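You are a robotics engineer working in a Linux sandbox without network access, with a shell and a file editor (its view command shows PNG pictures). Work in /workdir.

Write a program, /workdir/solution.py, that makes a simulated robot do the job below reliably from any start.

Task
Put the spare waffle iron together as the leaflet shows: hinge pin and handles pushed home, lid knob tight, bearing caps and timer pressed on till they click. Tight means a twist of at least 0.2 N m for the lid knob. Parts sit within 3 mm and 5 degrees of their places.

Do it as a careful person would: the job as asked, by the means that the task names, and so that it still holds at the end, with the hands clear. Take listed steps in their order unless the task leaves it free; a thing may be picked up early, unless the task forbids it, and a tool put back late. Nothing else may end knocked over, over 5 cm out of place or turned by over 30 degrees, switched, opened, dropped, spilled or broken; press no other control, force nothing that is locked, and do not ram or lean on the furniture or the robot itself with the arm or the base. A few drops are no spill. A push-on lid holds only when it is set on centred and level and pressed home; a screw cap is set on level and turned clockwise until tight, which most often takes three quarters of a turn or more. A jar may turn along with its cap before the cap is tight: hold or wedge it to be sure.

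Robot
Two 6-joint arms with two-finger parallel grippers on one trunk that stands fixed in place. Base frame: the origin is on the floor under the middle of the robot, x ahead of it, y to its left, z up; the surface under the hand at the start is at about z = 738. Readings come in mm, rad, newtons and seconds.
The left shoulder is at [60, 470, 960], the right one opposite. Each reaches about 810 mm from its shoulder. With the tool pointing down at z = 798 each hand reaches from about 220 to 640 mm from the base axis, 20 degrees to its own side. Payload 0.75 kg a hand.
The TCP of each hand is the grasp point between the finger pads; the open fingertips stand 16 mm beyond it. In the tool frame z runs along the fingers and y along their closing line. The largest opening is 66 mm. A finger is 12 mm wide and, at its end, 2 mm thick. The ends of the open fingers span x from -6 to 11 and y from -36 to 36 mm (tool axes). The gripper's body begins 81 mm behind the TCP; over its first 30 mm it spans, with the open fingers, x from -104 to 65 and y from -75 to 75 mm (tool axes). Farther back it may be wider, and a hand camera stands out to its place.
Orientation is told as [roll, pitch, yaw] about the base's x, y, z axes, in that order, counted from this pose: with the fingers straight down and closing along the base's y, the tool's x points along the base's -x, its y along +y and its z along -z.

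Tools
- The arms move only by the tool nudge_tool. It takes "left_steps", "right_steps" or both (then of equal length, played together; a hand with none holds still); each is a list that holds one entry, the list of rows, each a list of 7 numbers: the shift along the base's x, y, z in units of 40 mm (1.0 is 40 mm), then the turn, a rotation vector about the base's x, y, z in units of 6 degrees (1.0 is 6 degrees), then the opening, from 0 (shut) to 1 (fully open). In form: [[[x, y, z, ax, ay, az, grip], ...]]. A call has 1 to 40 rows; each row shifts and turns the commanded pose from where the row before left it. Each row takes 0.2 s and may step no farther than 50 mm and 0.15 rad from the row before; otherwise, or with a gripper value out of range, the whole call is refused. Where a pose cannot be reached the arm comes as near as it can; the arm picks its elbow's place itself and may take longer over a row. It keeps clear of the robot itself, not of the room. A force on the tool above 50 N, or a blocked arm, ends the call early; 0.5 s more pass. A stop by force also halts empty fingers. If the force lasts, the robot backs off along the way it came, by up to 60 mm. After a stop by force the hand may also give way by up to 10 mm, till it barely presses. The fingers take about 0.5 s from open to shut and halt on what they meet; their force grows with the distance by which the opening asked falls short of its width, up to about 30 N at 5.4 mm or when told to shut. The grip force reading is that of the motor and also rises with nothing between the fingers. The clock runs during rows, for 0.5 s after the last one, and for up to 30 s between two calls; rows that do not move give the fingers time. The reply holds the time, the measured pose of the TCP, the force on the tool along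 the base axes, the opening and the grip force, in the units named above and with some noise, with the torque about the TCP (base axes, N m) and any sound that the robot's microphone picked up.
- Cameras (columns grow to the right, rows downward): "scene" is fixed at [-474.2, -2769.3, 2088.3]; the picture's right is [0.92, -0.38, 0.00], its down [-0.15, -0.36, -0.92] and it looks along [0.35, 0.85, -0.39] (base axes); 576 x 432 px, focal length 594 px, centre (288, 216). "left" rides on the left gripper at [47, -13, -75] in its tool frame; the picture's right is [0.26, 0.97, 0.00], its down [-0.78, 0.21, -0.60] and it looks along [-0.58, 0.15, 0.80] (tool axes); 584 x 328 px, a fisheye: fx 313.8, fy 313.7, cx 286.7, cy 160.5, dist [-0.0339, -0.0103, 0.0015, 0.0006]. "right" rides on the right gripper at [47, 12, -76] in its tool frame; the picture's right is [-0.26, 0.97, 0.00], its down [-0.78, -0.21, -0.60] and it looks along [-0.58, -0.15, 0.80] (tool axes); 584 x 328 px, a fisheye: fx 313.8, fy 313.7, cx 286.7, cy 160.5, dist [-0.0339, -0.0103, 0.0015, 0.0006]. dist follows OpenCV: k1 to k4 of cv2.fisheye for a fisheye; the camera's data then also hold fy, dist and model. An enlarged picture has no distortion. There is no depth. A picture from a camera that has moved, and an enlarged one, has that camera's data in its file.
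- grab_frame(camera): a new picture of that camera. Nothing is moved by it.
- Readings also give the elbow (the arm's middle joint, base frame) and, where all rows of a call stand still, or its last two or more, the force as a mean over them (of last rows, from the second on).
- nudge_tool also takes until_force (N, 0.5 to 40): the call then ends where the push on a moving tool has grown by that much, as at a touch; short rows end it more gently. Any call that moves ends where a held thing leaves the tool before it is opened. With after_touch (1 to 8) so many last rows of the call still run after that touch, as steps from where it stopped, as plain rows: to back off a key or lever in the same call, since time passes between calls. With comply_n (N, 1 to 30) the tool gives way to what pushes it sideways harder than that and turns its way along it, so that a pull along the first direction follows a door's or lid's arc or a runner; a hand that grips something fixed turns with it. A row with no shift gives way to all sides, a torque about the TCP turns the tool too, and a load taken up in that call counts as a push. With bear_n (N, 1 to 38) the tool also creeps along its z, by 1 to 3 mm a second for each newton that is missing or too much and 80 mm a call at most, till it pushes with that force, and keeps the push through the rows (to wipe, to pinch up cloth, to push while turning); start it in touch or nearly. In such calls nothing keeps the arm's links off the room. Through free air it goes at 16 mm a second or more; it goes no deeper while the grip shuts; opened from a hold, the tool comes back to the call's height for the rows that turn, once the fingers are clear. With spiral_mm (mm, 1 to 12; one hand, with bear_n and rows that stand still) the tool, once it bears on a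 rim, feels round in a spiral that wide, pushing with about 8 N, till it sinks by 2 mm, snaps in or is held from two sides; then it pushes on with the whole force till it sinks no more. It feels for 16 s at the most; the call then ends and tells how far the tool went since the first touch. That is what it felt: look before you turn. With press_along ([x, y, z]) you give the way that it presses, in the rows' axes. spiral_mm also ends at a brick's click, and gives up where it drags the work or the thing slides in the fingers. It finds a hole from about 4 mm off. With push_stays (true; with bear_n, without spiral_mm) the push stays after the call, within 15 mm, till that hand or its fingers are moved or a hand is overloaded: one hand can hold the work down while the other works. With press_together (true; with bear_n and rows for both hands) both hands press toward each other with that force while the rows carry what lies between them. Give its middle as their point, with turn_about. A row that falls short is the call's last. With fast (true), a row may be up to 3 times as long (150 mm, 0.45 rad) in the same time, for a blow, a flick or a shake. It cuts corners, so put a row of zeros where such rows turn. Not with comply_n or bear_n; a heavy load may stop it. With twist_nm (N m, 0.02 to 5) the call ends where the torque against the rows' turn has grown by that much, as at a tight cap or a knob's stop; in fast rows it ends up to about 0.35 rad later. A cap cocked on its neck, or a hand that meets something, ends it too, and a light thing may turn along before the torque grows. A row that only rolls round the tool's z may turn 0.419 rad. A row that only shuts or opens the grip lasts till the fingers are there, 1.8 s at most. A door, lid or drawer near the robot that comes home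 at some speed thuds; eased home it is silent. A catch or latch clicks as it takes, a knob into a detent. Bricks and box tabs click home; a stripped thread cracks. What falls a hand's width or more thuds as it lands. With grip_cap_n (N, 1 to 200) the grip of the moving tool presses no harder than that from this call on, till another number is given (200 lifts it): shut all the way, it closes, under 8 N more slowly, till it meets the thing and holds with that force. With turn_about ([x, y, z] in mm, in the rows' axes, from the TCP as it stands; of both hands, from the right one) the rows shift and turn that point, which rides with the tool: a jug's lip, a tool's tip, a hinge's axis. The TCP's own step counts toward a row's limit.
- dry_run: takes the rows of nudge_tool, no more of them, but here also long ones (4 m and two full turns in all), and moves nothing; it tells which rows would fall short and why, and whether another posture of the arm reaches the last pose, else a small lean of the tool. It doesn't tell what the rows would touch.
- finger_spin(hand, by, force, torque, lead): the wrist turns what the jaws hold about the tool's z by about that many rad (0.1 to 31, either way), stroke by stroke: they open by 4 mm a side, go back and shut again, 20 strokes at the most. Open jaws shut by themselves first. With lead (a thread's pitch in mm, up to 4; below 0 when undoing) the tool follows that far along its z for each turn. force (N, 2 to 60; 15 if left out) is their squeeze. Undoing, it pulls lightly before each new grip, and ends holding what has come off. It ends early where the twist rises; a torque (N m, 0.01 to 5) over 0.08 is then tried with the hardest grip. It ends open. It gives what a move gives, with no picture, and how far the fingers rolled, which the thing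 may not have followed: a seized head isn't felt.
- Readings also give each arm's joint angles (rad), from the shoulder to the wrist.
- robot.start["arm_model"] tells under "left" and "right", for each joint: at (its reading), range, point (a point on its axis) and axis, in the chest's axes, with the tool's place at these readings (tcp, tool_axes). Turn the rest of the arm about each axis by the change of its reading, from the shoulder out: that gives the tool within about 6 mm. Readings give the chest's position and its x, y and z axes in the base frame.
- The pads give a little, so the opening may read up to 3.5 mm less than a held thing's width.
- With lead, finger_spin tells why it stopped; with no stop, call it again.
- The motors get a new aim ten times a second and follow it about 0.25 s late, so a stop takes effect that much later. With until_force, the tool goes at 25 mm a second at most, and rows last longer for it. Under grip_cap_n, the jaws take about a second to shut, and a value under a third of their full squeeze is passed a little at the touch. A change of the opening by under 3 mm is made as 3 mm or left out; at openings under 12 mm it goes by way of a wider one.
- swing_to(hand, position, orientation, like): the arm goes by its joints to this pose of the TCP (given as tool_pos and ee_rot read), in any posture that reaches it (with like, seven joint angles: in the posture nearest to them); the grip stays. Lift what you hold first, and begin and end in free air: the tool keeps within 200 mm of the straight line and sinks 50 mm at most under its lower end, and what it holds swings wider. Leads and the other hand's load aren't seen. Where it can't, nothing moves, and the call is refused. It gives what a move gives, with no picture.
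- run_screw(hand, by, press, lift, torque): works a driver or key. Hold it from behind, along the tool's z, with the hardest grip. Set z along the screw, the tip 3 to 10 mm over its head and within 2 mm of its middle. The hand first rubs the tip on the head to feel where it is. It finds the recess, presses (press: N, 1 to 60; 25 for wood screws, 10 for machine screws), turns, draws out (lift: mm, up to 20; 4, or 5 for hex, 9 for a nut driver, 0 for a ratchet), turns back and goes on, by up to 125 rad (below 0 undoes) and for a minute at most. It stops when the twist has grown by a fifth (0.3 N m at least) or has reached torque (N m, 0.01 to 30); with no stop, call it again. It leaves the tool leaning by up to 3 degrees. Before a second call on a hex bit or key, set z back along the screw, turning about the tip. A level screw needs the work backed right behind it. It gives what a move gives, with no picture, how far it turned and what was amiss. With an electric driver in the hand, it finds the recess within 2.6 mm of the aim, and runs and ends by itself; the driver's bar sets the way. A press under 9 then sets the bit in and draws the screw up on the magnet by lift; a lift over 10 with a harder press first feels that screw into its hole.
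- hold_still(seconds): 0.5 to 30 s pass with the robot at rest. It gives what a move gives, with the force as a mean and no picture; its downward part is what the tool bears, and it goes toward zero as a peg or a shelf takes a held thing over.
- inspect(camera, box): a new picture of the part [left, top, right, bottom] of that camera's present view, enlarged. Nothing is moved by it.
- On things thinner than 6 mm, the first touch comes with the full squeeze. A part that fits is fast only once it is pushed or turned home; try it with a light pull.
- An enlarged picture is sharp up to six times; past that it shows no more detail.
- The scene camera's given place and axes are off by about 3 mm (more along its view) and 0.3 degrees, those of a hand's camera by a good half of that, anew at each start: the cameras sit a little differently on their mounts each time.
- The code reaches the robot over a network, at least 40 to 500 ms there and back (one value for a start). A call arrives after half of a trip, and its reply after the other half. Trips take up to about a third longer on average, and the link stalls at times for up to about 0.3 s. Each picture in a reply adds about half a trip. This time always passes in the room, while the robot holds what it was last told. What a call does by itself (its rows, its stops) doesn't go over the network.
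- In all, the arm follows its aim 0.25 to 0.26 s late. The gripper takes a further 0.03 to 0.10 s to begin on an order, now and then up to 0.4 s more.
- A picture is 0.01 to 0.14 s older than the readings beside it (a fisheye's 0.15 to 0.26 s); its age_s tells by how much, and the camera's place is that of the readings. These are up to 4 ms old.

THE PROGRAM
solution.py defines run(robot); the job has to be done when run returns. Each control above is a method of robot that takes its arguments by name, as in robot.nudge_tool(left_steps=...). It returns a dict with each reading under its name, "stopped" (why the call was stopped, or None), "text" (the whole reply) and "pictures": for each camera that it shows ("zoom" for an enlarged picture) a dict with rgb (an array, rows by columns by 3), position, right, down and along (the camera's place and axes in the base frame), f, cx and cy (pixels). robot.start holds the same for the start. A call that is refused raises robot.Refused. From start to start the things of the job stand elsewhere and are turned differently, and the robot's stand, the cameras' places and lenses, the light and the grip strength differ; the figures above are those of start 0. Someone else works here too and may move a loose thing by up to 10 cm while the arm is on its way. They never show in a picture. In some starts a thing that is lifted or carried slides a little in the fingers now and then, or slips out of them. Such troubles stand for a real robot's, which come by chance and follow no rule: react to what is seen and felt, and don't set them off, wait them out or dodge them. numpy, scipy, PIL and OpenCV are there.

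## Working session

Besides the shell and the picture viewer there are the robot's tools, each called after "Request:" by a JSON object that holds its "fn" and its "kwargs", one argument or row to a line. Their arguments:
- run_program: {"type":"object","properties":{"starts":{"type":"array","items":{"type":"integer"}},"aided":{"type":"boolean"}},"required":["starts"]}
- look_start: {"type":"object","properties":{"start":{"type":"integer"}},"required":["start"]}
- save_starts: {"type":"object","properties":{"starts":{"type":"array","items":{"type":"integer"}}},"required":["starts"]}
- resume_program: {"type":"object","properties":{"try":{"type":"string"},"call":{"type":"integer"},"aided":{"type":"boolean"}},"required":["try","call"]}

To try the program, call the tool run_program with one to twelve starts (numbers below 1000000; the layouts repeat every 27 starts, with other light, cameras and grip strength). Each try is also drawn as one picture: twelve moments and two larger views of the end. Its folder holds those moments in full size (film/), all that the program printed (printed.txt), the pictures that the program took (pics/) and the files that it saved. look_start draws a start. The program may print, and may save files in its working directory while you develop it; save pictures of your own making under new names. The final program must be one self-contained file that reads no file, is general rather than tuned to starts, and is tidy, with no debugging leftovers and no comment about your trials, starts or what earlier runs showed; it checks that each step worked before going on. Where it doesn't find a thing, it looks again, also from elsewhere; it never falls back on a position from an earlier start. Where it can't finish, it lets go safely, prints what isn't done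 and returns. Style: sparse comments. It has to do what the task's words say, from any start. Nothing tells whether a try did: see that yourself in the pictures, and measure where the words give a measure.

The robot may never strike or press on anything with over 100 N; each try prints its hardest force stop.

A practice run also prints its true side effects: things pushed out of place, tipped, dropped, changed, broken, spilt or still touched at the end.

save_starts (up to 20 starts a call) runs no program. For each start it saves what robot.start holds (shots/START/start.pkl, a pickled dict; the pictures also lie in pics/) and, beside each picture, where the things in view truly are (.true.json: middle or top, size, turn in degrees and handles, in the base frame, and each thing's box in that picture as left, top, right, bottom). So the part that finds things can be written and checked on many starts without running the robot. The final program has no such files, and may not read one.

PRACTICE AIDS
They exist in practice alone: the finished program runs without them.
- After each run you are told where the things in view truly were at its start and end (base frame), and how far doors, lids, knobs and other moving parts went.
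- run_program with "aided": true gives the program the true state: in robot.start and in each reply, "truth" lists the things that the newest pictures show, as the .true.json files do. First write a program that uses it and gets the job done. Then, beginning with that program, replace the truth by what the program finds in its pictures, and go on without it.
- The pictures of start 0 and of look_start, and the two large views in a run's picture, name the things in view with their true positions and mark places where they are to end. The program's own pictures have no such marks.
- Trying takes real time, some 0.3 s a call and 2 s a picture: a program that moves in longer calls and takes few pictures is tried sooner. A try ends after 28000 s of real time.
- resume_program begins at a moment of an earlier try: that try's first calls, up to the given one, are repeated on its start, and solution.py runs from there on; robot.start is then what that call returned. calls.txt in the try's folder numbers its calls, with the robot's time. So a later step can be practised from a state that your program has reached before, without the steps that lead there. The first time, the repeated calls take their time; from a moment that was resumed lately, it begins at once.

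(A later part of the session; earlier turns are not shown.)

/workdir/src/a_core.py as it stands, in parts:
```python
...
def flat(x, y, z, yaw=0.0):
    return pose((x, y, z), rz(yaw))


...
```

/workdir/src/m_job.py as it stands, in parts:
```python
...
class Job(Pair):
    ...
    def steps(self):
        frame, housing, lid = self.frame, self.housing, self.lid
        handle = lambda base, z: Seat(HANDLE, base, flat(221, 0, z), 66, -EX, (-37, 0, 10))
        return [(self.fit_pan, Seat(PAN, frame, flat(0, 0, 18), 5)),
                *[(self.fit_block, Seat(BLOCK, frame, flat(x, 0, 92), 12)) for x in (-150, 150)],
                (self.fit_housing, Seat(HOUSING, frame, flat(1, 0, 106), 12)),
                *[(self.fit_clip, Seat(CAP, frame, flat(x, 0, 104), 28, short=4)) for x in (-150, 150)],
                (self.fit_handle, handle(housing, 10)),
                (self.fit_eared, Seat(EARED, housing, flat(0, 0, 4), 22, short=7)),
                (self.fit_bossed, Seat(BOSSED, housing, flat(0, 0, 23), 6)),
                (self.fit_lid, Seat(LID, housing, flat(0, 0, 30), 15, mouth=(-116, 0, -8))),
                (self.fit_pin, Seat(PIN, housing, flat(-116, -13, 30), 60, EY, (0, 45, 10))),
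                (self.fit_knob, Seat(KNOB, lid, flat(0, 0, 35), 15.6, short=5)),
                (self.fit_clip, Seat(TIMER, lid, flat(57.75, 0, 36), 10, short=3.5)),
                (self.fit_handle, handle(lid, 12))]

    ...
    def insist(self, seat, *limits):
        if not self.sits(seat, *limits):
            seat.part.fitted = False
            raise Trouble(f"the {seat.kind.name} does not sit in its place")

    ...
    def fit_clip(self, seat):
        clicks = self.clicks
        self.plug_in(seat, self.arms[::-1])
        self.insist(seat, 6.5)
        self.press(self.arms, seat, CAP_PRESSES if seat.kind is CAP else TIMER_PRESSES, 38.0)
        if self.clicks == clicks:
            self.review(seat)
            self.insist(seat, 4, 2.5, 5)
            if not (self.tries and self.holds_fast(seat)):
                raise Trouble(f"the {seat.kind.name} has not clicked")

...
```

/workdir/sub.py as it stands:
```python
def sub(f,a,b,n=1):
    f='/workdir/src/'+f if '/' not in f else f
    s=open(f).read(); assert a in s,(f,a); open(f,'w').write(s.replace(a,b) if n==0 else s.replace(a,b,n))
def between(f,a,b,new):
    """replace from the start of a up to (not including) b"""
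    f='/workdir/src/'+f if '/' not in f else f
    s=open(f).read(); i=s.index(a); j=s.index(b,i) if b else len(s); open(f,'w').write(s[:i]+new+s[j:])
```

```bash
cd /workdir && cp -r src tmp/src_bak10 && cat > tmp/p.py <<'EOF'
from sub import *
sub('m_job.py','flat(57.75, 0, 36), 10, short=3.5)','flat(57.75, 0, 36), 11, short=4.3)')
sub('m_job.py','self.insist(seat, 6.5)','self.insist(seat, seat.short + 2.8)')
EOF
PYTHONPATH=. python tmp/p.py; cat src/a_core.py src/b_shape.py src/c_edge.py
```

```text
import cv2
import numpy as np
from scipy.spatial import ConvexHull, cKDTree
from scipy.spatial.transform import Rotation

DEG = np.pi / 180
EX, EY, EZ = np.eye(3)
SIDE = {"left": 1.0, "right": -1.0}
DOWN = np.diag([-1.0, 1.0, -1.0])
UPPER, UPPER_LEAN, FORE, HAND = 305.94, 0.1974, 300.0, 199.8
Q_LOW = np.array([-3.054, -1.815, 0.035, -3.054, -1.832, -3.054])
Q_HIGH = np.array([3.054, 1.221, 3.106, 3.054, 2.199, 3.054])


def vec(*a):
    return np.array(a, float)


def unit(v):
    v = np.asarray(v, float)
    return v / max(np.linalg.norm(v), 1e-12)


def wrap(a, period=2 * np.pi):
    return (a + period / 2) % period - period / 2


def rot(v):
    return cv2.Rodrigues(np.asarray(v, float).reshape(3, 1))[0]


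def rotvec(R):
    return Rotation.from_matrix(R).as_rotvec()


def rx(a):
    c, s = np.cos(a), np.sin(a)
    return np.array([[1, 0, 0], [0, c, -s], [0, s, c]])


def ry(a):
    c, s = np.cos(a), np.sin(a)
    return np.array([[c, 0, s], [0, 1, 0], [-s, 0, c]])


def rz(a):
    c, s = np.cos(a), np.sin(a)
    return np.array([[c, -s, 0], [s, c, 0], [0, 0, 1]])


def pose(p=(0, 0, 0), R=None):
    T = np.eye(4)
    T[:3, 3] = p
    if R is not None:
        T[:3, :3] = R
    return T


def flat(x, y, z, yaw=0.0):
    return pose((x, y, z), rz(yaw))


def inv(T):
    return pose(-T[:3, :3].T @ T[:3, 3], T[:3, :3].T)


def apply(T, P):
    return np.asarray(P, float) @ T[:3, :3].T + T[:3, 3]


def shifted(T, d):
    return pose(T[:3, 3] + d, T[:3, :3])


def yaw_of(T):
    return np.arctan2(T[1, 0] - T[0, 1], T[0, 0] + T[1, 1])


def gap(A, B):
    return np.linalg.norm(A[:3, 3] - B[:3, 3]), np.linalg.norm(rotvec(A[:3, :3] @ B[:3, :3].T))


def blend(A, B, t):
    turn = rotvec(B[:3, :3] @ A[:3, :3].T)
    return pose(A[:3, 3] + t * (B[:3, 3] - A[:3, 3]), rot(t * turn) @ A[:3, :3])


def skew(w):
    return np.array([[0, -w[2], w[1]], [w[2], 0, -w[0]], [-w[1], w[0], 0]])


def screw(x):
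    """The pose that a twist (shift, turn) leads to."""
    K = skew(x[3:])
    return pose((np.eye(3) + K / 2 + K @ K / 6) @ x[:3], rot(x[3:]))


def unscrew(T):
    w = rotvec(T[:3, :3])
    K = skew(w)
    return np.r_[np.linalg.solve(np.eye(3) + K / 2 + K @ K / 6, T[:3, 3]), w]


def adjoint(T):
    R = T[:3, :3]
    return np.block([[R, skew(T[:3, 3]) @ R], [np.zeros((3, 3)), R]])


def spread(x, y, z, roll, pitch, yaw):
    """A covariance from deviations in mm and degrees."""
    return np.diag(vec(x, y, z, roll * DEG, pitch * DEG, yaw * DEG) ** 2)


def shoulder(hand):
    return vec(60, 470 * SIDE[hand], 960)


def outreach(hand, T):
    return np.linalg.norm((T[:3, 3] - shoulder(hand))[:2])


def arm_points(hand, q):
    """Elbow, wrist and tool pose for six joint angles."""
    s = SIDE[hand]
    base = rz(-s * q[0])
    elbow = shoulder(hand) + base @ ry(q[1] + UPPER_LEAN)[:, 2] * UPPER
    R = base @ ry(q[1] + q[2])
    wrist = elbow + R[:, 2] * FORE
    R = R @ rz(-s * q[3]) @ ry(q[4]) @ rz(-s * q[5])
    return elbow, wrist, pose(wrist + R[:, 2] * HAND, R)


def forward(hand, q):
    return arm_points(hand, q)[2]


def arm_axes(hand, q):
    """Each joint's axis and a point on it, and the tool pose."""
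    s = SIDE[hand]
    elbow, wrist, T = arm_points(hand, q)
    across = rz(-s * q[0])[:, 1]
    fore = (wrist - elbow) / FORE
    axes = np.array([-s * EZ, across, across, -s * fore, rot(-s * q[3] * fore) @ across, -s * T[:3, 2]])
    return axes, np.array([shoulder(hand), shoulder(hand), elbow, wrist, wrist, wrist]), T


def torques(hand, q, force, at=(0, 0, 0)):
    """Joint torques (N m) from a force on a point of the tool."""
    axes, points, T = arm_axes(hand, q)
    return np.cross(axes, apply(T, at) - points) @ force / 1000


def weight_torques(hand, q):
    axes, points, T = arm_axes(hand, q)
    centres = np.array([(points[1] + points[2]) / 2, (points[2] + points[3]) / 2, apply(T, (0, 0, -120))])
    lever = np.cross(axes[:, None], centres[None] - points[:, None])[..., 2]
    return -(lever * (np.arange(6)[:, None] <= [1, 2, 5])) @ vec(8, 8, 9) / 1000


def joints_for(hand, T, margin=0.0):
    """Joint angles with the elbow up and the wrist bent down, or None."""
    s = SIDE[hand]
    w = T[:3, 3] - HAND * T[:3, 2] - shoulder(hand)
    d = np.linalg.norm(w)
    if not 120 < d < UPPER + FORE - 0.5:
        return None
    yaw = np.arctan2(w[1], w[0])
    aim = np.arctan2(np.hypot(w[0], w[1]), w[2])
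    upper = aim - np.arccos((UPPER ** 2 + d * d - FORE ** 2) / (2 * UPPER * d))
    fore = aim + np.arccos((FORE ** 2 + d * d - UPPER ** 2) / (2 * FORE * d))
    M = (rz(yaw) @ ry(fore)).T @ T[:3, :3]
    q = vec(-s * yaw, upper - UPPER_LEAN, fore - upper + UPPER_LEAN, -s * np.arctan2(M[1, 2], M[0, 2]),
            np.arccos(np.clip(M[2, 2], -1, 1)), -s * np.arctan2(M[2, 1], -M[2, 0]))
    if np.any(q < Q_LOW + margin) or np.any(q > Q_HIGH - margin):
        return None
    return q


class Camera:
    def __init__(self, pic):
        self.rgb = pic.get("rgb")
        R = np.array([pic["right"], pic["down"], pic["along"]], float).T
        u, _, v = np.linalg.svd(R)
        self.T = pose(pic["position"], u @ v)
        self.f = vec(pic["f"], pic.get("fy", pic["f"]))
        self.c = vec(pic["cx"], pic["cy"])
        self.dist = np.array(pic["dist"], float) if pic.get("model") == "fisheye" else None

    def _bend(self, th):
        t = th * th
        k = self.dist
        return th * (1 + t * (k[0] + t * (k[1] + t * (k[2] + t * k[3]))))

    def pixels(self, P):
        """Pixels of points given in the camera's own axes."""
        if self.dist is None:
            return P[..., :2] / np.maximum(P[..., 2:], 1e-3) * self.f + self.c
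        r = np.maximum(np.hypot(P[..., 0], P[..., 1]), 1e-9)
        scale = self._bend(np.minimum(np.arctan2(r, P[..., 2]), 1.5)) / r
        return P[..., :2] * scale[..., None] * self.f + self.c

    def project(self, P):
        return self.pixels(apply(inv(self.T), P))

    def rays(self, uv):
        m = (np.asarray(uv, float) - self.c) / self.f
        if self.dist is not None:
            r = np.maximum(np.linalg.norm(m, axis=-1), 1e-9)
            th = r.copy()
            for _ in range(6):
                th = th + (r - self._bend(th))
            m = m * (np.tan(np.minimum(th, 1.5)) / r)[..., None]
        d = np.concatenate([m, np.ones(m.shape[:-1] + (1,))], -1) @ self.T[:3, :3].T
        return d / np.linalg.norm(d, axis=-1, keepdims=True)

    def on_level(self, uv, z):
        d = self.rays(uv)
        return self.T[:3, 3] + d * ((z - self.T[2, 3]) / d[..., 2])[..., None]


# ---------------------------------------------------------------- shapes

CREASE, SOFT, INNER = 0, 1, 2
AXES = {"z": np.eye(3), "x": np.array([EY, EZ, EX]).T, "y": np.array([EZ, EX, EY]).T}


class Convex:
    """Half spaces n.p <= d, cut by a cylinder (centre, axis, radius) if one is given."""

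    def __init__(self, n, d, tube=None):
        self.n, self.d, self.tube = np.array(n, float), np.array(d, float), tube

    def span(self, P, V, grow):
        den = V @ self.n.T
        den[np.abs(den) < 1e-9] = 1e-9
        t = (self.d + grow - P @ self.n.T) / den
        near = np.where(den < 0, t, -1e9).max(1)
        far = np.where(den > 0, t, 1e9).min(1)
        if self.tube:
            centre, axis, radius = self.tube
            p = P - centre
            p = p - np.outer(p @ axis, axis)
            v = V - np.outer(V @ axis, axis)
            a, b = (v * v).sum(1) + 1e-12, (p * v).sum(1)
            disc = b * b - a * ((p * p).sum(1) - (radius + grow) ** 2)
            root = np.sqrt(np.maximum(disc, 0))
            near = np.where(disc > 0, np.maximum(near, (-b - root) / a), 1e9)
            far = np.minimum(far, (-b + root) / a)
        return near, far


def cuboid(x, y, z):
    return Convex(np.vstack([-np.eye(3), np.eye(3)]), [-x[0], -y[0], -z[0], x[1], y[1], z[1]])


def drum(radius, ends, centre=(0, 0), axis="z"):
    M = AXES[axis]
    return Convex([-M[:, 2], M[:, 2]], [-ends[0], ends[1]], (M @ vec(*centre, 0), M[:, 2], radius))


def hull(points):
    planes = np.unique(ConvexHull(points).equations.round(4), axis=0)
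    return Convex(planes[:, :3], -planes[:, 3])


def pm(a, middle=0.0):
    return middle - a, middle + a


class Shape:
    """Sampled edges of a part, and the solids that hide them."""

    def __init__(self, step):
        self.step, self.rows, self.solids = step, [], []

    def add(self, P, D, A, B, kind, r, weight):
        n = len(P)
        self.rows.append(np.hstack([np.broadcast_to(np.asarray(v, float), (n, 3)) for v in (P, D, A, B)]
                                   + [np.tile([kind, r, weight], (n, 1))]))

    def count(self, length):
        return max(2, int(length / self.step))

    def line(self, p, q, a, b, kind=CREASE, r=0.0, weight=1.0):
        p, q, a, b = vec(*p), vec(*q), unit(a), unit(b)
        n = self.count(np.linalg.norm(q - p))
        P = p + np.outer((np.arange(n) + 1) / (n + 1), q - p) - r * (a + b) / (1 + a @ b)
        self.add(P, unit(q - p), a, b, kind, r, weight)

    def ring(self, radius, level, a, b, kind=CREASE, r=0.0, centre=(0, 0), axis="z", keep=None, weight=1.0):
        """A circular edge; a and b are the (radial, axial) normals of its two faces."""
        a, b, M = unit(a), unit(b), AXES[axis]
        n = max(20, self.count(2 * np.pi * radius))
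        t = np.arange(n) * 2 * np.pi / n
        out = np.stack([np.cos(t), np.sin(t), 0 * t], 1)
        inset = r * (a + b) / (1 + a @ b)
        P = (out * (radius - inset[0]) + vec(*centre, level - inset[1])) @ M.T
        D, A, B = np.cross(EZ, out) @ M.T, (out * a[0] + EZ * a[1]) @ M.T, (out * b[0] + EZ * b[1]) @ M.T
        k = np.ones(n, bool) if keep is None else keep(out @ M.T)
        self.add(P[k], D[k], A[k], B[k], kind, r, weight)

    def rod(self, radius, ends, centre=(0, 0), axis="z", solid=True):
        M = AXES[axis]
        n = self.count(ends[1] - ends[0])
        P = np.array([M @ vec(*centre, h) for h in np.linspace(*ends, n + 2)[1:-1]])
        sides = [M[:, 0], M[:, 1], -M[:, 0], -M[:, 1]]
        for i in range(4):
            self.add(P, M[:, 2], sides[i], sides[i - 1], SOFT, radius, 1.0)
        if solid:
            self.solid(drum(radius, ends, centre, axis))

    def prism(self, outline, ends, axis="z", r=0.0, caps=(CREASE, CREASE), sides=True, skip=(), weight=1.0):
        """Edges of an extruded outline; anticlockwise for a body, clockwise for a hole."""
        M, outline = AXES[axis], np.array(outline, float)
        along = np.roll(outline, -1, 0) - outline
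        normals = [M @ unit((d[1], -d[0], 0)) for d in along]
        for i, p in enumerate(outline):
            if i not in skip:
                for level, sign, kind in zip(ends, (-1, 1), caps):
                    if kind is not None:
                        face = M[:, 2] * (-sign if kind == INNER else sign)
                        self.line(M @ vec(*p, level), M @ vec(*(p + along[i]), level), normals[i], face, kind,
                                  r if kind != INNER else 0, weight)
            if sides and i not in skip and (i - 1) % len(outline) not in skip:
                convex = along[i - 1][0] * along[i][1] - along[i - 1][1] * along[i][0] > 0
                self.line(M @ vec(*p, ends[0]), M @ vec(*p, ends[1]), normals[i - 1], normals[i],
                          CREASE if convex else INNER, r if convex else 0, weight)

    def box(self, x, y, z, solid=True, **how):
        self.prism(rectangle(x, y), z, **how)
        if solid:
            self.solid(cuboid(x, y, z), r=how.get("r", 0.0))

    def patch(self, x, y, z, weight=1.0):
        corners = rectangle(x, y)
        for i in range(4):
            self.line((*corners[i - 1], z), (*corners[i], z), EZ, EZ, INNER, weight=weight)

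    def solid(self, body, hole=None, r=0.0):
        self.solids.append((body, hole, 0.25 + 0.45 * r))

    def done(self):
        E = np.vstack(self.rows)
        self.P, self.D, self.A, self.B = E[:, 0:3], E[:, 3:6], E[:, 6:9], E[:, 9:12]
        self.kind, self.r, self.weight = E[:, 12:].T
        self.middle = (self.P.min(0) + self.P.max(0)) / 2
        self.size = np.linalg.norm(self.P - self.middle, axis=1).max()
        return self

    def skin(self, step):
        """Points all over the surface."""
        found = [self.P]
        for M in AXES.values():
            low, high = (self.P @ M).min(0) - 3, (self.P @ M).max(0) + 3
            u, v = np.meshgrid(np.arange(low[0], high[0], step), np.arange(low[1], high[1], step))
            P = np.stack([u.ravel(), v.ravel(), np.zeros(u.size)], 1) @ M.T
            V = np.tile(M[:, 2], (len(P), 1))
            for body, hole, _ in self.solids:
                near, far = body.span(P, V, 0)
                first, last = (far, far) if hole is None else hole.span(P, V, 0)
                first, last = np.where(first < last, [first, last], far)
                for a, b in ((near, np.minimum(first, far)), (np.maximum(last, near), far)):
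                    found += [(P + t[:, None] * V)[a < b - 0.01] for t in (a, b)]
        return thinned(np.vstack(found), step)

    def facing(self, eye):
        """Places of the edge samples as seen from eye, which of them face it, and which are outline."""
        v = eye - self.P
        v /= np.linalg.norm(v, axis=1, keepdims=True)
        a, b = (self.A * v).sum(1), (self.B * v).sum(1)
        outline = (a > 0) != (b > 0)
        n = np.where(outline[:, None], self.A * np.abs(b)[:, None] + self.B * np.abs(a)[:, None], self.A + self.B)
        X = self.P + n * (self.r / np.maximum(np.linalg.norm(n, axis=1), 1e-9))[:, None]
        seen = np.where(self.kind == CREASE, (a > 0) | (b > 0),
                        np.where(self.kind == SOFT, outline, (a > 0.05) & (b > 0.05)))
        return X, seen, outline

    def hides(self, X, eye, grow=None):
        V = eye - X
        length = np.linalg.norm(V, axis=1)
        V = V / length[:, None]
        hidden = np.zeros(len(X), bool)
        for body, hole, slack in self.solids:
            g = -slack if grow is None else grow
            near, far = body.span(X, V, g)
            near, far = np.maximum(near, 0), np.minimum(far, length)
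            hit = near < far
            if hole is not None and hit.any():
                first, last = hole.span(X, V, -g)
                hit &= (near < first) | (far > last)
            hidden |= hit
        return hidden


def thinned(P, step):
    return P[np.unique(np.round(P / step), axis=0, return_index=True)[1]]


def rectangle(x, y):
    return [(x[0], y[0]), (x[1], y[0]), (x[1], y[1]), (x[0], y[1])]


# ---------------------------------------------------------------- edges in pictures

BINS = 8


class View:
    """A picture made ready for the search for edges."""

    def __init__(self, pic):
        self.cam = Camera(pic)
        self.rgb = self.cam.rgb
        self.size = vec(*self.rgb.shape[1::-1])
        self.img = cv2.GaussianBlur(((self.rgb.astype(np.float32) + 6) / 256) ** 0.8 * 256, (0, 0), 0.8)
        self.free = np.ones(self.rgb.shape[:2], bool)
        grey = self.img.mean(2)
        grain = np.abs(cv2.Laplacian(grey, -1))[self.rgb.max(2) < 250]
        self.floor = max(0.5, 0.9 * float(np.median(grain))) if grain.size else 0.5
        self.maps = {}

    def inside(self, uv):
        ok = ((uv > 2) & (uv < self.size - 3)).all(-1)
        at = np.where(ok[..., None], uv + 0.5, 0).astype(int)
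        return ok & self.free[at[..., 1], at[..., 0]]

    def edge_maps(self, spread):
        """For each direction, how near a sharp edge of that direction lies, less the clutter there."""
        if not self.maps:
            soft = cv2.GaussianBlur(self.img, (0, 0), 0.7)
            gx, gy = cv2.Sobel(soft, -1, 1, 0) / 8, cv2.Sobel(soft, -1, 0, 1) / 8
            xx, yy, xy = (gx * gx).sum(2), (gy * gy).sum(2), (gx * gy).sum(2)
            angle = 0.5 * np.arctan2(2 * xy, xx - yy)
            g = np.sqrt(xx + yy)
            v, u = np.indices(g.shape, np.float32)
            du, dv = np.cos(angle), np.sin(angle)
            beside = {k: cv2.remap(g, u + k * du, v + k * dv, cv2.INTER_LINEAR) for k in (-4, -1, 1, 4)}
            sharp = g - 0.5 * (beside[-4] + beside[4])
            ridge = (g >= beside[-1]) & (g > beside[1]) & (sharp > self.floor) & (sharp > 0.3 * g) & self.free
            self.ridges = [ridge & (np.abs(wrap(angle - k * np.pi / BINS, np.pi)) < 0.3) for k in range(BINS)]
        if spread not in self.maps:
            near = []
            for ridge in self.ridges:
                ridge = ridge.astype(np.float32)
                lines = (ridge > 0) & (cv2.boxFilter(ridge, -1, (7, 7), normalize=False) > 3.5)
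                d = cv2.distanceTransform((~lines).astype(np.uint8), cv2.DIST_L2, 3)
                near.append(np.exp(-0.5 * (np.minimum(d, 99) / spread) ** 2))
            near = np.array(near)
            self.maps[spread] = (near - 0.6 * np.roll(near, BINS // 2, 0)) * self.free
        return self.maps[spread]

    def profiles(self, uv, normal, reach):
        """Offsets and strengths of the sharp edges across each sample."""
        k = np.arange(-reach - 5, reach + 6, dtype=np.float32)
        along = np.stack([normal[:, 1], -normal[:, 0]], 1)
        line = uv[:, None] + k[None, :, None] * normal[:, None]
        cut = 0
        for d in (-2.2, -0.75, 0.75, 2.2):
            m = (line + d * along[:, None]).astype(np.float32)
            cut = cut + cv2.remap(self.img, m[..., 0], m[..., 1], cv2.INTER_LINEAR,
                                  borderMode=cv2.BORDER_REPLICATE) / 4
        g = np.linalg.norm(cut[:, 2:] - cut[:, :-2], axis=2) / 2
        low, mid, high = g[:, 3:-5], g[:, 4:-4], g[:, 5:-3]
        sharp = mid - 0.5 * (np.minimum(g[:, :-8], g[:, 1:-7]) + np.minimum(g[:, 8:], g[:, 7:-1]))
        peak = (mid >= high) & (mid > low) & (sharp > self.floor) & (sharp > 0.3 * mid) & self.inside(line[:, 5:-5])
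        offset = k[5:-5] + 0.5 * (low - high) / np.minimum(low - 2 * mid + high, -1e-6)
        return offset, np.where(peak, np.minimum(sharp / (6 * self.floor), 1.0), 0.0)


class Trace:
    """The edge samples of one shape that a view shows; C is the shape's pose in the camera."""

    def __init__(self, view, shape, C, others=(), most=400):
        self.view = view
        eye = inv(C)[:3, 3]
        X, seen, outline = shape.facing(eye)
        P = apply(C, X)
        seen &= (P[:, 2] > 15) & view.inside(view.cam.pixels(P))
        index = np.flatnonzero(seen)
        index = index[~shape.hides(X[index], eye)]
        for other, O in others:
            back = inv(O)
            index = index[~other.hides(apply(back, P[index]), back[:3, 3], 0.3)]
        if len(index) > most:
            index = index[np.linspace(0, len(index) - 1, most).astype(int)]
        uv = view.cam.pixels(P[index])
        t = view.cam.pixels(apply(C, X[index] + 0.1 * shape.D[index])) - uv
        length = np.linalg.norm(t, axis=1) + 1e-9
        self.index, self.X, self.uv, self.outline = index, X[index], uv, outline[index]
        self.normal = np.stack([-t[:, 1], t[:, 0]], 1) / length[:, None]
        self.weight = shape.weight[index] * np.minimum(length * 10 * shape.step / 4, 1.0)
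        self.bin = np.round(np.arctan2(self.normal[:, 1], self.normal[:, 0]) / np.pi * BINS).astype(int) % BINS

    def search(self, reach):
        self.offset, self.strength = self.view.profiles(self.uv, self.normal, reach)

    def moved(self, C):
        return ((self.view.cam.pixels(apply(C, self.X)) - self.uv) * self.normal).sum(1)

    def slopes(self, C):
        """Change of each sample's offset with a shift and a turn of the shape in its own axes."""
        P = apply(C, self.X)
        uv = self.view.cam.pixels(P)
        g = np.stack([((self.view.cam.pixels(P + 0.01 * e) - uv) * self.normal).sum(1) for e in np.eye(3)], 1)
        g = 100 * g @ C[:3, :3]
        return np.hstack([g, np.cross(self.X, g)])

    def pull(self, C, blur):
        """Distance of each sample to the edge that it most likely belongs to, and the trust in that."""
        d = self.offset - self.moved(C)[:, None]
        w = self.strength * np.exp(-0.5 * (d / blur) ** 2)
        total = w.sum(1)
        return (w * d).sum(1) / (total + 1e-9), total / (total + 0.12)
```

```bash
cd /workdir && cat src/d_parts.py src/e_belief.py src/f_arm.py
```

```text
# ---------------------------------------------------------------- the parts, in mm from the middle of their foot

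BOTH = (-1, 1)


def frame_shape(s):
    s.box(pm(170), pm(105), (2, 17.6), r=3)
    s.prism(rectangle(pm(105.5), pm(95.5)), (17.6, 20.5), caps=(INNER, CREASE), sides=False)
    s.prism(rectangle(pm(101.5), pm(91.5))[::-1], (17.6, 20.5), caps=(INNER, CREASE), sides=False)
    s.solid(cuboid(pm(105.5), pm(95.5), (17.6, 20.5)), cuboid(pm(101.5), pm(91.5), (0, 50)))
    for x in (-150, 150):
        s.box(pm(14.8, x), pm(27.7), (17.6, 104), r=0.8, caps=(INNER, CREASE), solid=False)
        s.solid(cuboid(pm(14.8, x), pm(27.7), (17.6, 104)), cuboid(pm(8.2, x), pm(12.2), (90, 120)), r=1)
        s.prism(rectangle(pm(7, x), pm(11))[::-1], (90, 102.8), caps=(None, CREASE), sides=False)
        s.prism(rectangle(pm(8.2, x), pm(12.2))[::-1], (90, 104), caps=(None, CREASE), sides=False)
    s.patch(pm(22, 140), pm(20, -71.7), 18.1)
    s.ring(4, 19, (1, 0), (0, 1), centre=(-140, -72))


def pan_shape(s):
    for k in BOTH:
        for a, b, out in (((k * 100, -80), (k * 100, 80), k * EX), ((-90, k * 90), (90, k * 90), k * EY)):
            c, d = a - 2 * out[:2], b - 2 * out[:2]
            s.line((*a, 16.3), (*b, 16.3), out, EZ)
            s.line((*c, 16.3), (*d, 16.3), -out, EZ)
            s.line((*a, 0), (*b, 0), out, -EZ, r=3)
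            s.line((*c, 2), (*d, 2), -out, EZ, INNER)
        s.box(pm(22), pm(1.5, k * 88.5), (17, 32))
    s.solid(cuboid(pm(100), pm(90), (0, 16.3)), cuboid(pm(98), pm(88), (2, 50)), r=2)


def block_shape(s):
    half = [(19, 12), (19, 38.5), (17.5, 40), (12.9, 40), (11.4, 38.5), (11.4, 28)]
    s.prism(half + [(-y, z) for y, z in half[::-1]], pm(12), "x")
    s.box(pm(6.5), pm(10.5), (0, 12), caps=(CREASE, None))
    s.solid(cuboid(pm(12), pm(19), (12, 28)))
    for k in BOTH:
        s.solid(hull([(x, k * y, z) for x in pm(12) for y, z in half]))


def knuckle(s, y, z, keep):
    s.rod(9, y, (z, -116), "y")
    for end, k in zip(y, BOTH):
        s.ring(9, end, (1, 0), (0, k), centre=(z, -116), axis="y", keep=keep)
        s.ring(4.6, end, (-1, 0), (0, k), centre=(z, -116), axis="y")


def housing_shape(s):
    for radius, k in ((95, 1), (89.5, -1)):
        s.ring(radius, 26, (k, 0), (0, 1), keep=lambda P: np.abs(P[:, 0]) > 0.19)
    s.ring(95, 0.8, (1, 0), (0, -1), r=3)
    s.ring(88, 4, (-1, 0), (0, 1), INNER)
    s.rod(95, (3, 26), solid=False)
    s.solid(drum(95, (0, 26)), drum(89.5, (4, 99)), r=2)
    s.box((-168, -94), pm(11), (14.3, 26), skip=(1,))
    s.box((94, 180), pm(11), (14.3, 26), skip=(3,))
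    s.box((180, 250), pm(7), (15, 25), skip=(3,))
    for k in BOTH:
        for j in BOTH:
            s.line((j * 15.7, k * 88.5, 26), (j * 15.7, k * 93.5, 26), (-j, 0, 0), EZ)
        knuckle(s, pm(5.8, k * 21.8), 40, lambda P: P[:, 2] > -0.6)
        s.box((-121.5, -93), pm(5.5, k * 21.5), (15.5, 25), skip=(1,))


def cap_shape(s):
    s.box(pm(15.4), pm(24.4), (28, 36.2), r=1.5)
    for k in BOTH:
        s.box(pm(15.5), pm(5.55, k * 18.95), (0, 28), caps=(CREASE, None), solid=False, skip=(1 - k,))
        s.solid(cuboid(pm(15.5), pm(5.55, k * 18.95), (0, 28)), cuboid(pm(12.5), pm(19.5), (-5, 50)))
        for j in BOTH:
            s.line((j * 15.5, k * 13.4, 1), (j * 15.5, k * 13.4, 28), (j, 0, 0), (0, -k, 0))
            s.line((j * 12.5, k * 13.4, 1), (j * 12.5, k * 13.4, 28), (-j, 0, 0), (0, -k, 0))


def handle_shape(s):
    s.prism(rectangle(pm(12), (0, 20)), (-36.8, 29.5), "x")
    s.solid(cuboid((-36.8, 29.5), pm(12), (0, 20)), cuboid((-50, 20), pm(8), pm(6.1, 10)))
    s.box((29.5, 37), pm(12), (0, 20), r=2, skip=(3,))
    s.prism(rectangle(pm(8), pm(6.1, 10))[::-1], (-35.4, 20), "x", caps=(CREASE, None), sides=False)


def eared_shape(s):
    s.ring(87, 25, (1, 0), (0, 1), keep=lambda P: np.abs(P[:, 0]) > 0.16)
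    s.ring(81.1, 25, (-1, 0), (0, 1))
    s.ring(87, 0, (1, 0), (0, -1), r=1)
    s.rod(87, (2, 25), solid=False)
    s.solid(drum(87, (0, 25)), drum(81.1, (10, 99)), r=1)
    for k in BOTH:
        s.box(pm(14), pm(14, k * 101), (13.2, 25), skip=(1 - k,))
    for i in range(-3, 4):
        for j in range(-3, 4):
            if i * i + j * j <= 9:
                s.box(pm(6.15, i * 23), pm(6.15, j * 23), (10, 18), caps=(None, CREASE), sides=False)


def bossed_shape(s):
    s.ring(86.8, 15.2, (1, 0), (0, 1), r=1)
    s.ring(87, 6, (1, 0), (0, -1), r=1)
    s.rod(87, (7, 14), solid=False)
    s.solid(drum(87, (6, 15.2)), r=1.5)
    for radius, foot, top in ((11, 15.4, 37.3), (3.5, 37.4, 57.6)):
        s.rod(radius, (foot, top))
        s.ring(radius, top, (1, 0), (0, 1), r=0.6)
        s.ring(radius, foot, (1, 0), (0, 1), INNER)


def lid_shape(s):
    s.ring(94.4, 0, (1, 0), (0, -1))
    s.rod(95, (0.6, 24.7))
    s.ring(95, 24.7, (1, 0), (1, 1))
    s.ring(84, 34.4, (1, 1), (0.1, 1))
    s.solid(drum(84, (0, 34.4)))
    s.ring(4.5, 35, (-1, 0), (0, 1))
    s.box((40.5, 75), pm(11.7), (35, 46), caps=(None, CREASE))
    s.box((96, 250), pm(7.1), (17, 27), skip=(3,))
    knuckle(s, pm(15), 10, lambda P: P[:, 0] < 0.5)
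    s.box((-110.4, -94), pm(15), (8, 19.5), skip=(1,))


def pin_shape(s):
    s.box(pm(10), (-45, -15), (0, 20), r=2)
    s.rod(4, (-15, 44.5), (10, 0), "y")
    s.ring(4, 44.5, (1, 0), (0, 1), centre=(10, 0), axis="y", r=0.5)


def knob_shape(s):
    s.rod(15, (6.2, 18.6))
    s.ring(15, 18.6, (1, 0), (1, 1))
    s.ring(13.3, 21, (1, 1), (0, 1))
    s.ring(15, 6.2, (1, 0), (1, -1))
    s.solid(drum(13.3, (6, 21)))
    s.rod(8.8, (0, 6))
    s.ring(8.8, 0, (1, 0), (0, -1))
    s.ring(5, 0, (-1, 0), (0, -1), weight=2)


def timer_shape(s):
    s.box(pm(24), pm(18), (10, 19.5), r=2)
    s.box(pm(24), pm(18), (0, 10), caps=(CREASE, None))
    s.prism(rectangle(pm(18), pm(12))[::-1], (0, 10), caps=(CREASE, None), sides=False)
    s.patch(pm(19), (-1.4, 14.4), 19.7)
    s.ring(4.5, 20.5, (1, 0), (0, 1), centre=(0, -9.4))


class Kind:
    """turns: how many ways round it looks the same (0: any); centre: of its weight; weight: about, in N."""

    def __init__(self, name, draw, step, turns, centre, weight):
        self.name, self.turns, self.centre, self.weight = name, turns, vec(*centre), weight
        self.shape = Shape(step)
        draw(self.shape)
        self.shape.done()
        self.skin = self.shape.skin(3.0)
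        self.coarse = thinned(self.skin, 9.0)
        self.field = 2.2 * self.shape.size + 80


FRAME = Kind("frame", frame_shape, 2.5, 1, (0, 0, 20), 12)
PAN = Kind("drip pan", pan_shape, 3, 2, (0, 0, 4), 1.4)
BLOCK = Kind("bearing block", block_shape, 1.5, 2, (0, 0, 21), 0.2)
HOUSING = Kind("housing", housing_shape, 2.5, 1, (8, 0, 12), 5.5)
CAP = Kind("bearing cap", cap_shape, 1.5, 2, (0, 0, 22), 0.2)
HANDLE = Kind("handle", handle_shape, 1.5, 1, (2, 0, 10), 0.2)
EARED = Kind("eared grid", eared_shape, 3, 2, (0, 0, 10), 6.5)
BOSSED = Kind("bossed grid", bossed_shape, 2.5, 0, (0, 0, 10), 7.2)
LID = Kind("lid", lid_shape, 2.5, 1, (12, 0, 22), 5.5)
PIN = Kind("hinge pin", pin_shape, 1.5, 1, (0, -18, 10), 0.3)
KNOB = Kind("lid knob", knob_shape, 1.5, 0, (0, 0, 12), 0.1)
TIMER = Kind("timer", timer_shape, 1.5, 1, (0, 0, 12), 0.2)


# ---------------------------------------------------------------- what is known, and how well

class Belief:
    """A Kalman filter over the arms' errors, the cameras' mounts and the places of all things."""

    def __init__(self):
        self.P = np.zeros((0, 0))
        self.nodes = []
        self.dice = np.random.RandomState(1)

    def add(self, node, cov):
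        node.at = slice(len(self.P), len(self.P) + len(cov))
        self.P = np.pad(self.P, (0, len(cov)))
        self.P[node.at, node.at] = cov
        self.nodes.append(node)

    def fade(self, at, kept, cov):
        self.P[at, :] *= kept
        self.P[:, at] *= kept
        self.P[at, at] += cov

    def snapshot(self):
        return self.P.copy(), {node: {k: v for k, v in vars(node).items() if k in ("local", "errors")} for node in self.nodes}

    def restore(self, snapshot):
        self.P, self.nodes = snapshot[0].copy(), list(snapshot[1])
        for node in self.nodes:
            vars(node).update(snapshot[1][node])

    def relative(self, eye, body):
        """The body's pose in the camera, its slopes against the state, and its covariance."""
        C = inv(eye.pose()) @ body.pose()
        G = body.slopes() - adjoint(inv(C)) @ eye.slopes()
        return C, G, G @ self.P @ G.T + spread(0.1, 0.1, 0.1, 0.05, 0.05, 0.05)

    def take(self, eye, body, fit):
        C, G, S = self.relative(eye, body)
        PG = self.P @ G.T
        gain = PG @ np.linalg.inv(S)
        dx = gain @ unscrew(inv(C) @ fit.taken)
        goal = C @ screw(G @ dx)
        for _ in range(2):
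            for node in self.nodes:
                node.shift(dx[node.at])
            dx = gain @ unscrew(inv(body.pose()) @ eye.pose() @ goal)
        self.P = self.P - PG @ np.linalg.solve(np.eye(6) + fit.H @ S, fit.H) @ PG.T
        self.P = (self.P + self.P.T) / 2


class Body:
    def __init__(self, belief, parent, local, cov, shape=None):
        self.belief, self.parent, self.local, self.shape = belief, parent, local, shape
        belief.add(self, cov)

    def pose(self):
        return self.local if self.parent is None else self.parent.pose() @ self.local

    def slopes(self):
        if self.parent is None:
            G = np.zeros((6, len(self.belief.P)))
        else:
            G = adjoint(inv(self.local)) @ self.parent.slopes()
        G[:, self.at] += np.eye(6)
        return G

    def shift(self, dx):
        self.local = self.local @ screw(dx)

    def put(self, parent, local, cov):
        self.parent, self.local = parent, local
        self.belief.fade(self.at, 0.0, cov)

    def loosen(self, cov):
        self.belief.fade(self.at, 1.0, cov)


class Fit:
    """The pose C of a shape in a view, from its edges and a prior (C0, S)."""

    def __init__(self, view, shape, C0, S, others=(), start=None):
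        self.view, self.shape, self.C0, self.S, self.others = view, shape, C0, S, others
        self.C = C0 if start is None else start
        self.H = np.zeros((6, 6))
        self.match = self.shown = self.strain = 0.0

    def trace(self, most=400):
        return Trace(self.view, self.shape, self.C, self.others, most)

    def guesses(self, dice, count=3):
        """The likeliest poses, by trying many from the prior on the edge maps."""
        t = self.trace(140)
        if len(t.uv) < 12:
            return []
        root = np.linalg.cholesky(self.S)
        P, cam = apply(self.C, t.X), self.view.cam
        flow = np.array([cam.pixels(apply(self.C @ screw(0.01 * e), t.X)) - cam.pixels(P) for e in root.T]) * 100
        reach = np.sqrt(np.mean(((flow * t.normal).sum(2) ** 2).sum(0)))
        if reach < 1.5:
            return [self.C]
        t.weight /= t.weight.sum()

        def scores(z, blur):
            uv = t.uv.astype(np.float32) + np.tensordot(z.astype(np.float32), flow.astype(np.float32), 1) + 0.5
            u, v = (np.clip(uv[..., k], 0, self.view.size[k] - 1).astype(int) for k in (0, 1))
            return self.view.edge_maps(blur)[t.bin, v, u] @ t.weight - 0.004 * (z * z).sum(1)

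        blur = 2 if reach < 5 else 4 if reach < 18 else 7
        z = dice.randn(int(np.clip(60 * reach ** 1.7, 600, 16000)), 6) * 1.3
        z[0] = 0
        score, found = scores(z, blur), []
        across = (flow * t.normal).sum(2)
        metric = (across * t.weight) @ across.T
        jog = np.linalg.cholesky(np.linalg.inv(np.eye(6) + metric / blur ** 2))
        for _ in range(count):
            best = z[score.argmax()]
            score[(((z - best) @ metric) * (z - best)).sum(1) < (1.2 * blur) ** 2] = -9
            for size, fine in ((1.0, blur), (0.6, min(blur, 4)), (0.4, 2), (0.2, 2)):
                near = best + np.vstack([np.zeros(6), dice.randn(300, 6) @ jog.T * size])
                best = near[scores(near, fine).argmax()]
            found.append(self.C @ screw(root @ best))
        return found

    def refine(self):
        stiff = np.linalg.inv(self.S)
        for reach, blurs in ((8, (2.5, 2.0, 1.6, 1.3)), (4, (1.2, 1.0, 1.0))):
            t = self.trace()
            if len(t.uv) < 12:
                self.match = self.shown = 0.0
                return self
            t.search(reach)
            scale = self.view.cam.f[0] / np.linalg.norm(apply(self.C, t.X), axis=1)
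            for blur in blurs:
                d, trust = t.pull(self.C, blur)
                w = trust * t.weight
                w *= min(0.3, 24 / (w.sum() + 1e-9)) / (0.45 ** 2 + (0.22 * scale) ** 2)
                J = t.slopes(self.C)
                self.H = (J.T * w) @ J
                off = unscrew(inv(self.C0) @ self.C)
                self.C = self.C @ screw(np.linalg.solve(self.H + stiff, (J.T * w) @ d - stiff @ off))
        weight = t.weight * np.where(t.outline, 1.0, 0.5)
        self.shown = t.weight.sum()
        self.match = t.pull(self.C, np.maximum(1.0, 0.25 * scale)[:, None])[1] @ weight / weight.sum()
        self.soften(t.X, np.median(scale), stiff)
        return self

    def soften(self, X, scale, stiff):
        """Allows for the errors that all edges of one view share, and for more if the fit is strained."""
        middle = X.mean(0)
        sight = middle - inv(self.C)[:3, 3]
        radius = max(np.sqrt(((X - middle) ** 2).sum(1).mean()), 5.0)
        error = np.hypot(0.15, 0.25 / scale)
        N = np.diag(np.r_[np.full(3, error), np.full(3, error / radius + 0.03 * DEG)] ** 2)
        N[:3, :3] += np.outer(sight, sight) * (1.3 * error / radius) ** 2
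        N = adjoint(pose(middle)) @ N @ adjoint(pose(middle)).T
        H = self.H + 0.01 * stiff
        seen = np.linalg.solve(H, (H + stiff) @ unscrew(inv(self.C0) @ self.C))
        N = N + np.linalg.inv(H)
        self.strain = seen @ np.linalg.solve(N + self.S, seen)
        self.H = np.linalg.inv(N * max(1.0, self.strain / 7))
        self.taken = self.C0 @ screw(np.linalg.solve(self.H + stiff, self.H @ seen))

    def worth(self):
        return self.match - 0.004 * self.strain

    def best(self, dice, count=3):
        fits = [Fit(self.view, self.shape, self.C0, self.S, self.others, C).refine()
                for C in self.guesses(dice, count)]
        return max(fits, key=Fit.worth, default=self)


# ---------------------------------------------------------------- the arms

DRAG, DRAG_BY_LOAD = vec(0.1, 0.27, 0.1, 0.14, 0.15, 0.14) * DEG, vec(0, 0.06, 0.06, 0, 0, 0) * DEG
GIVE = vec(0.88, 0.23, 0.23, 0.85, 0.9, 3.0) * DEG
SAG = vec(0, 0.65, 0.6, 0, 0, 0)
EASE, STRAIN, STRENGTH = 10.0, 10.3, 10.6
Q_MID = vec(0.5, 0.3, 1.5, 0, 1.2, 0)
DRIFT = spread(0.45, 0.45, 0.45, 0.08, 0.08, 0.08)
FINGER = np.array([(-1.6, 0, 16), (8.5, 0, 16), (8.5, 1.3, 16), (-1.6, 1.3, 16), (18, 5, -34), (18, 25, -34),
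                   (-29, 7, -60), (-29, 25, -60), (18, 7, -60), (18, 25, -60)])
KNUCKLE = np.array([(21 + 11 * np.cos(a), y, 11 * np.sin(a) - 46) for a in np.arange(12) * np.pi / 6 for y in (5, 26)]
                   + [(x, y, -66) for x in (-28, 24) for y in (6, 30)])


def corners(x, y, z):
    return np.array([(a, b, c) for a in x for b in y for c in z], float)


def crust(points, step):
    """Points all over the convex hull of some corners."""
    found = []
    for a, b, c in points[ConvexHull(points).simplices]:
        n = int(1.5 * np.linalg.norm([b - a, c - a, c - b], axis=1).max() / step) + 1
        i, j = np.nonzero(np.add.outer(np.arange(n + 1), np.arange(n + 1)) <= n)
        found.append(a + np.outer(i / n, b - a) + np.outer(j / n, c - a))
    return thinned(np.vstack(found), step)


JAW = [FINGER, KNUCKLE, corners((-26, 22), (5, 40), (-95, -64))]
PALM = [corners((-30, 25), pm(63), (-102, -74)), corners(pm(28), pm(32), (-220, -100)),
        corners((-112, -58), pm(22), (-137, -92)), corners((-60, -28), pm(20), (-137, -105)),
        corners((25, 66), pm(26), (-102, -64))]
JAW_POINTS = np.vstack([crust(FINGER, 3.0)[crust(FINGER, 3.0)[:, 2] > -15]] + [crust(P, 9.0) for P in JAW])
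PALM_POINTS = np.vstack([crust(P, 18.0) for P in PALM])
JAW_SOLIDS, PALM_SOLIDS = [hull(P) for P in JAW], [hull(P) for P in PALM]


def hand_points(width):
    jaw = JAW_POINTS + EY * width / 2
    return np.vstack([jaw, jaw * (1, -1, 1), PALM_POINTS])


def hand_shape(width):
    s = Shape(1)
    for body in PALM_SOLIDS:
        s.solid(body)
    for body in JAW_SOLIDS:
        for k in BOTH:
            s.solid(Convex(body.n * (1, k, 1), body.d + body.n[:, 1] * width / 2))
    return s


def finger_edges(width):
    s = Shape(1.5)
    for k in BOTH:
        back, front, outer, heel, brow = [(x, k * (y + width / 2), z) for x, y, z in (
            (-1.62, -0.13, 16), (8.45, -0.13, 16), (8.45, 1.14, 16), (-23.5, 5.94, -45), (15.65, 18.96, -22))]
        s.line(front, back, (0, -k, 0), EZ, weight=3)
        s.line(back, heel, (0, -k, 0), (-1, 0, 0.15))
        s.line(outer, brow, (0, k, 0.4), (1, 0, 0.25))
    return s.done()


def from_platform(P):
    """Distances from the slab that carries the arms."""
    return np.linalg.norm(np.maximum(P[:, ::2] - (178, 838), 0), axis=1)


def from_body(hand, T):
    P = apply(T, PALM_POINTS)
    return min(from_platform(P).min(), np.linalg.norm((P - shoulder(hand))[:, :2], axis=1).min() - 35)


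def read_pose(reply, hand):
    roll, pitch, yaw = reply[hand + "_ee_rot"]
    return pose(reply[hand + "_tool_pos"], rz(yaw) @ ry(pitch) @ rx(roll) @ DOWN)


class Arm:
    """One arm: where its tool truly is, and the rows that bring it somewhere in spite of play and sag."""

    def __init__(self, hand, start, belief):
        self.hand, self.belief = hand, belief
        self.errors = np.zeros(36)
        deviation = np.r_[vec(1.5, 0.6, 0.6, 3.5, 2.5, 4) * DEG, np.full(6, 0.25 * DEG),
                          vec(0, 0.03, 0.08, 0.3, 0.3, 0) * DEG, 5, 5, 5, np.full(3, 0.35 * DEG),
                          0.8, 0.8, 0.8, np.full(3, 0.1 * DEG), np.sqrt(np.diag(DRIFT))]
        belief.add(self, np.diag(deviation ** 2))
        self.held = self.hold = self.touching = self.eased = self.watched = self.q = None
        self.borne, self.borne_at, self.slipped = 0.0, np.zeros(3), False
        self.grip, self.bias, self.side, self.pushing = 1.0, np.zeros(6), np.zeros(6), np.zeros(3)
        self.note(start)
        self.lose_track()
        self.given_mount = inv(read_pose(start, hand)) @ Camera(start["pictures"][hand]).T
        self.lens = Camera(start["pictures"][hand])
        self.eye = Body(belief, self, self.given_mount, spread(1.8, 1.8, 1.8, 0.17, 0.17, 0.17))
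        self.fingers = Body(belief, self, np.eye(4), np.zeros((6, 6)))

    def note(self, reply):
        q = np.delete(np.array(reply[self.hand + "_joint angles"], float), 2)
        finer = joints_for(self.hand, read_pose(reply, self.hand))
        if finer is not None and np.abs(finer - q).max() < 0.004:
            q = finer
        if self.q is not None:
            far, turned = gap(forward(self.hand, q), forward(self.hand, self.q))
            kept = np.exp(-far / 200 - turned / 1.5)
            self.errors[30:] *= kept
            self.belief.fade(slice(self.at.stop - 6, self.at.stop), kept, (1 - kept ** 2) * DRIFT)
        self.q = self.last = q
        self.width = reply[self.hand + "_gripper_width"]
        self.force = np.array(reply.get(self.hand + "_mean force", reply[self.hand + "_contact_force"]))

    def has_hold(self):
        return not self.slipped and self.width > max(self.hold.width - 6, 0.4 * self.hold.width)

    def load(self, q):
        return weight_torques(self.hand, q) + torques(self.hand, q, -EZ * self.borne, self.borne_at)

    def effort(self, q, weight):
        """How hard it is for the shoulder to raise a weight; it holds and lowers more than it raises."""
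        return weight_torques(self.hand, q)[1] + 0.6 * torques(self.hand, q, -EZ * weight)[1]

    def _offsets(self, q):
        e = self.errors
        return e[:6] + e[6:12] * (q - Q_MID) + e[12:18] * self.load(q)

    def _ends(self):
        S = pose(shoulder(self.hand))
        return S @ screw(self.errors[18:24]) @ inv(S), screw(self.errors[24:30] + self.errors[30:])

    def pose(self, q=None):
        q = self.q if q is None else q
        base, tool = self._ends()
        return base @ forward(self.hand, q + self._offsets(q)) @ tool

    def joints(self, T, margin=0.05):
        """The readings at which the tool truly is at T, or None."""
        base, tool = self._ends()
        q = joints_for(self.hand, inv(base) @ T @ inv(tool))
        if q is None or margin and T[0, 3] < 420 and from_body(self.hand, T) < 12:
            return None
        q = q - self._offsets(q - self.errors[:6])
        inside = np.all(q > Q_LOW + margin) and np.all(q < Q_HIGH - margin)
        return q if inside and q[2] > 0.3 + margin and q[4] > 0.15 + margin else None

    def slopes(self):
        axes, points, T = arm_axes(self.hand, self.q + self._offsets(self.q))
        J = np.vstack([(np.cross(axes, T[:3, 3] - points) @ T[:3, :3]).T, (axes @ T[:3, :3]).T])
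        G = np.zeros((6, len(self.belief.P)))
        G[:, self.at] = np.hstack([J, J * (self.q - Q_MID), J * self.load(self.q),
                                   adjoint(inv(T) @ pose(shoulder(self.hand))), np.eye(6), np.eye(6)])
        return G

    def shift(self, dx):
        self.errors = self.errors + dx

    def sag(self, q):
        return GIVE * (self.load(q) - (1 - SAG) * weight_torques(self.hand, q))

    def drag(self, q):
        """How far friction lets each joint trail its aim."""
        return DRAG + DRAG_BY_LOAD * np.abs(self.load(q))

    def softness(self, way):
        """How far the tool gives along a direction, in mm for each newton."""
        return 1000 * GIVE @ torques(self.hand, self.q, way) ** 2

    def rows(self, path, push=None):
        """Rows for a list of joint readings; push is a force that the tool is to exert at the end."""
        rows, self.eased = [], None
        for k, q in enumerate(path):
            drag = self.drag(q)
            self.side = np.clip(self.side + (q - self.last) / (0.04 * DEG + 0.1 * drag), -1, 1)
            self.aim = q - self.sag(q) - self.bias + self.side * drag
            if push is not None:
                self.aim = self.aim + GIVE * torques(self.hand, q, push[k])
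            rows += self.rows_to(forward(self.hand, self.aim))
            self.last = q
        return rows

    def rows_to(self, T):
        shift = T[:3, 3] - self.command[:3, 3]
        turn = rotvec(T[:3, :3] @ self.command[:3, :3].T)
        n = int(max(np.linalg.norm(shift) / 48, np.linalg.norm(turn) / 0.145)) + 1
        self.command = T
        return [[*map(float, shift / 40 / n), *map(float, turn / (6 * DEG) / n), self.grip]] * n

    def still(self, count):
        return [[0.0] * 6 + [self.grip]] * count

    def learn(self):
        """After a move through free air: correct the sag by where the joints came to rest."""
        if self.side[1] < 0 and self.effort(self.q, self.borne) > STRENGTH:
            return
        off, drag = self.q - self.aim - self.sag(self.q) - self.bias, self.drag(self.q)
        sliding = np.abs(self.side) > 0.9
        beyond = off - np.clip(off, -drag, drag)
        self.bias += np.where(sliding, 0.5 * (off + self.side * drag + beyond), beyond)
        self.side = np.clip(-(self.q - self.aim - self.sag(self.q) - self.bias) / drag, -1, 1)
        if np.abs(self.bias).max() > 2 * DEG:
            self.bias[:] = 0
            self.lose_track()

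    def lose_track(self):
        """After a stop the robot's own aim is not known; it is to be set to where the arm is."""
        self.side[:] = 0
        self.aim = self.q - self.sag(self.q) - self.bias
        self.command = self.astray = forward(self.hand, self.aim)

    def limbs(self, q=None):
        elbow, wrist, _ = arm_points(self.hand, self.q if q is None else q)
        return np.vstack([np.linspace(shoulder(self.hand), elbow, 6)[2:], np.linspace(elbow, wrist, 9)[1:]])

    def mask(self, view):
        covered = np.zeros(view.free.shape, np.uint8)
        back = inv(self.eye.local)
        for k in BOTH:
            for piece in (FINGER, KNUCKLE):
                P = apply(back, (piece + EY * self.width / 2) * (1, k, 1))
                P = P[P[:, 2] > 1]
                rim = P[ConvexHull(P[:, :2] / P[:, 2:]).vertices]
                rim = np.concatenate([np.linspace(rim[i - 1], rim[i], 8) for i in range(len(rim))])
                cv2.fillPoly(covered, [np.clip(view.cam.pixels(rim), -9000, 9000).round().astype(np.int32)], 1)
        grow = 2 * int(1.5 + view.cam.f[0] / 300) + 1
        view.free = (cv2.dilate(covered, np.ones((grow, grow))) == 0) & (view.rgb.max(2) > 0)
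```

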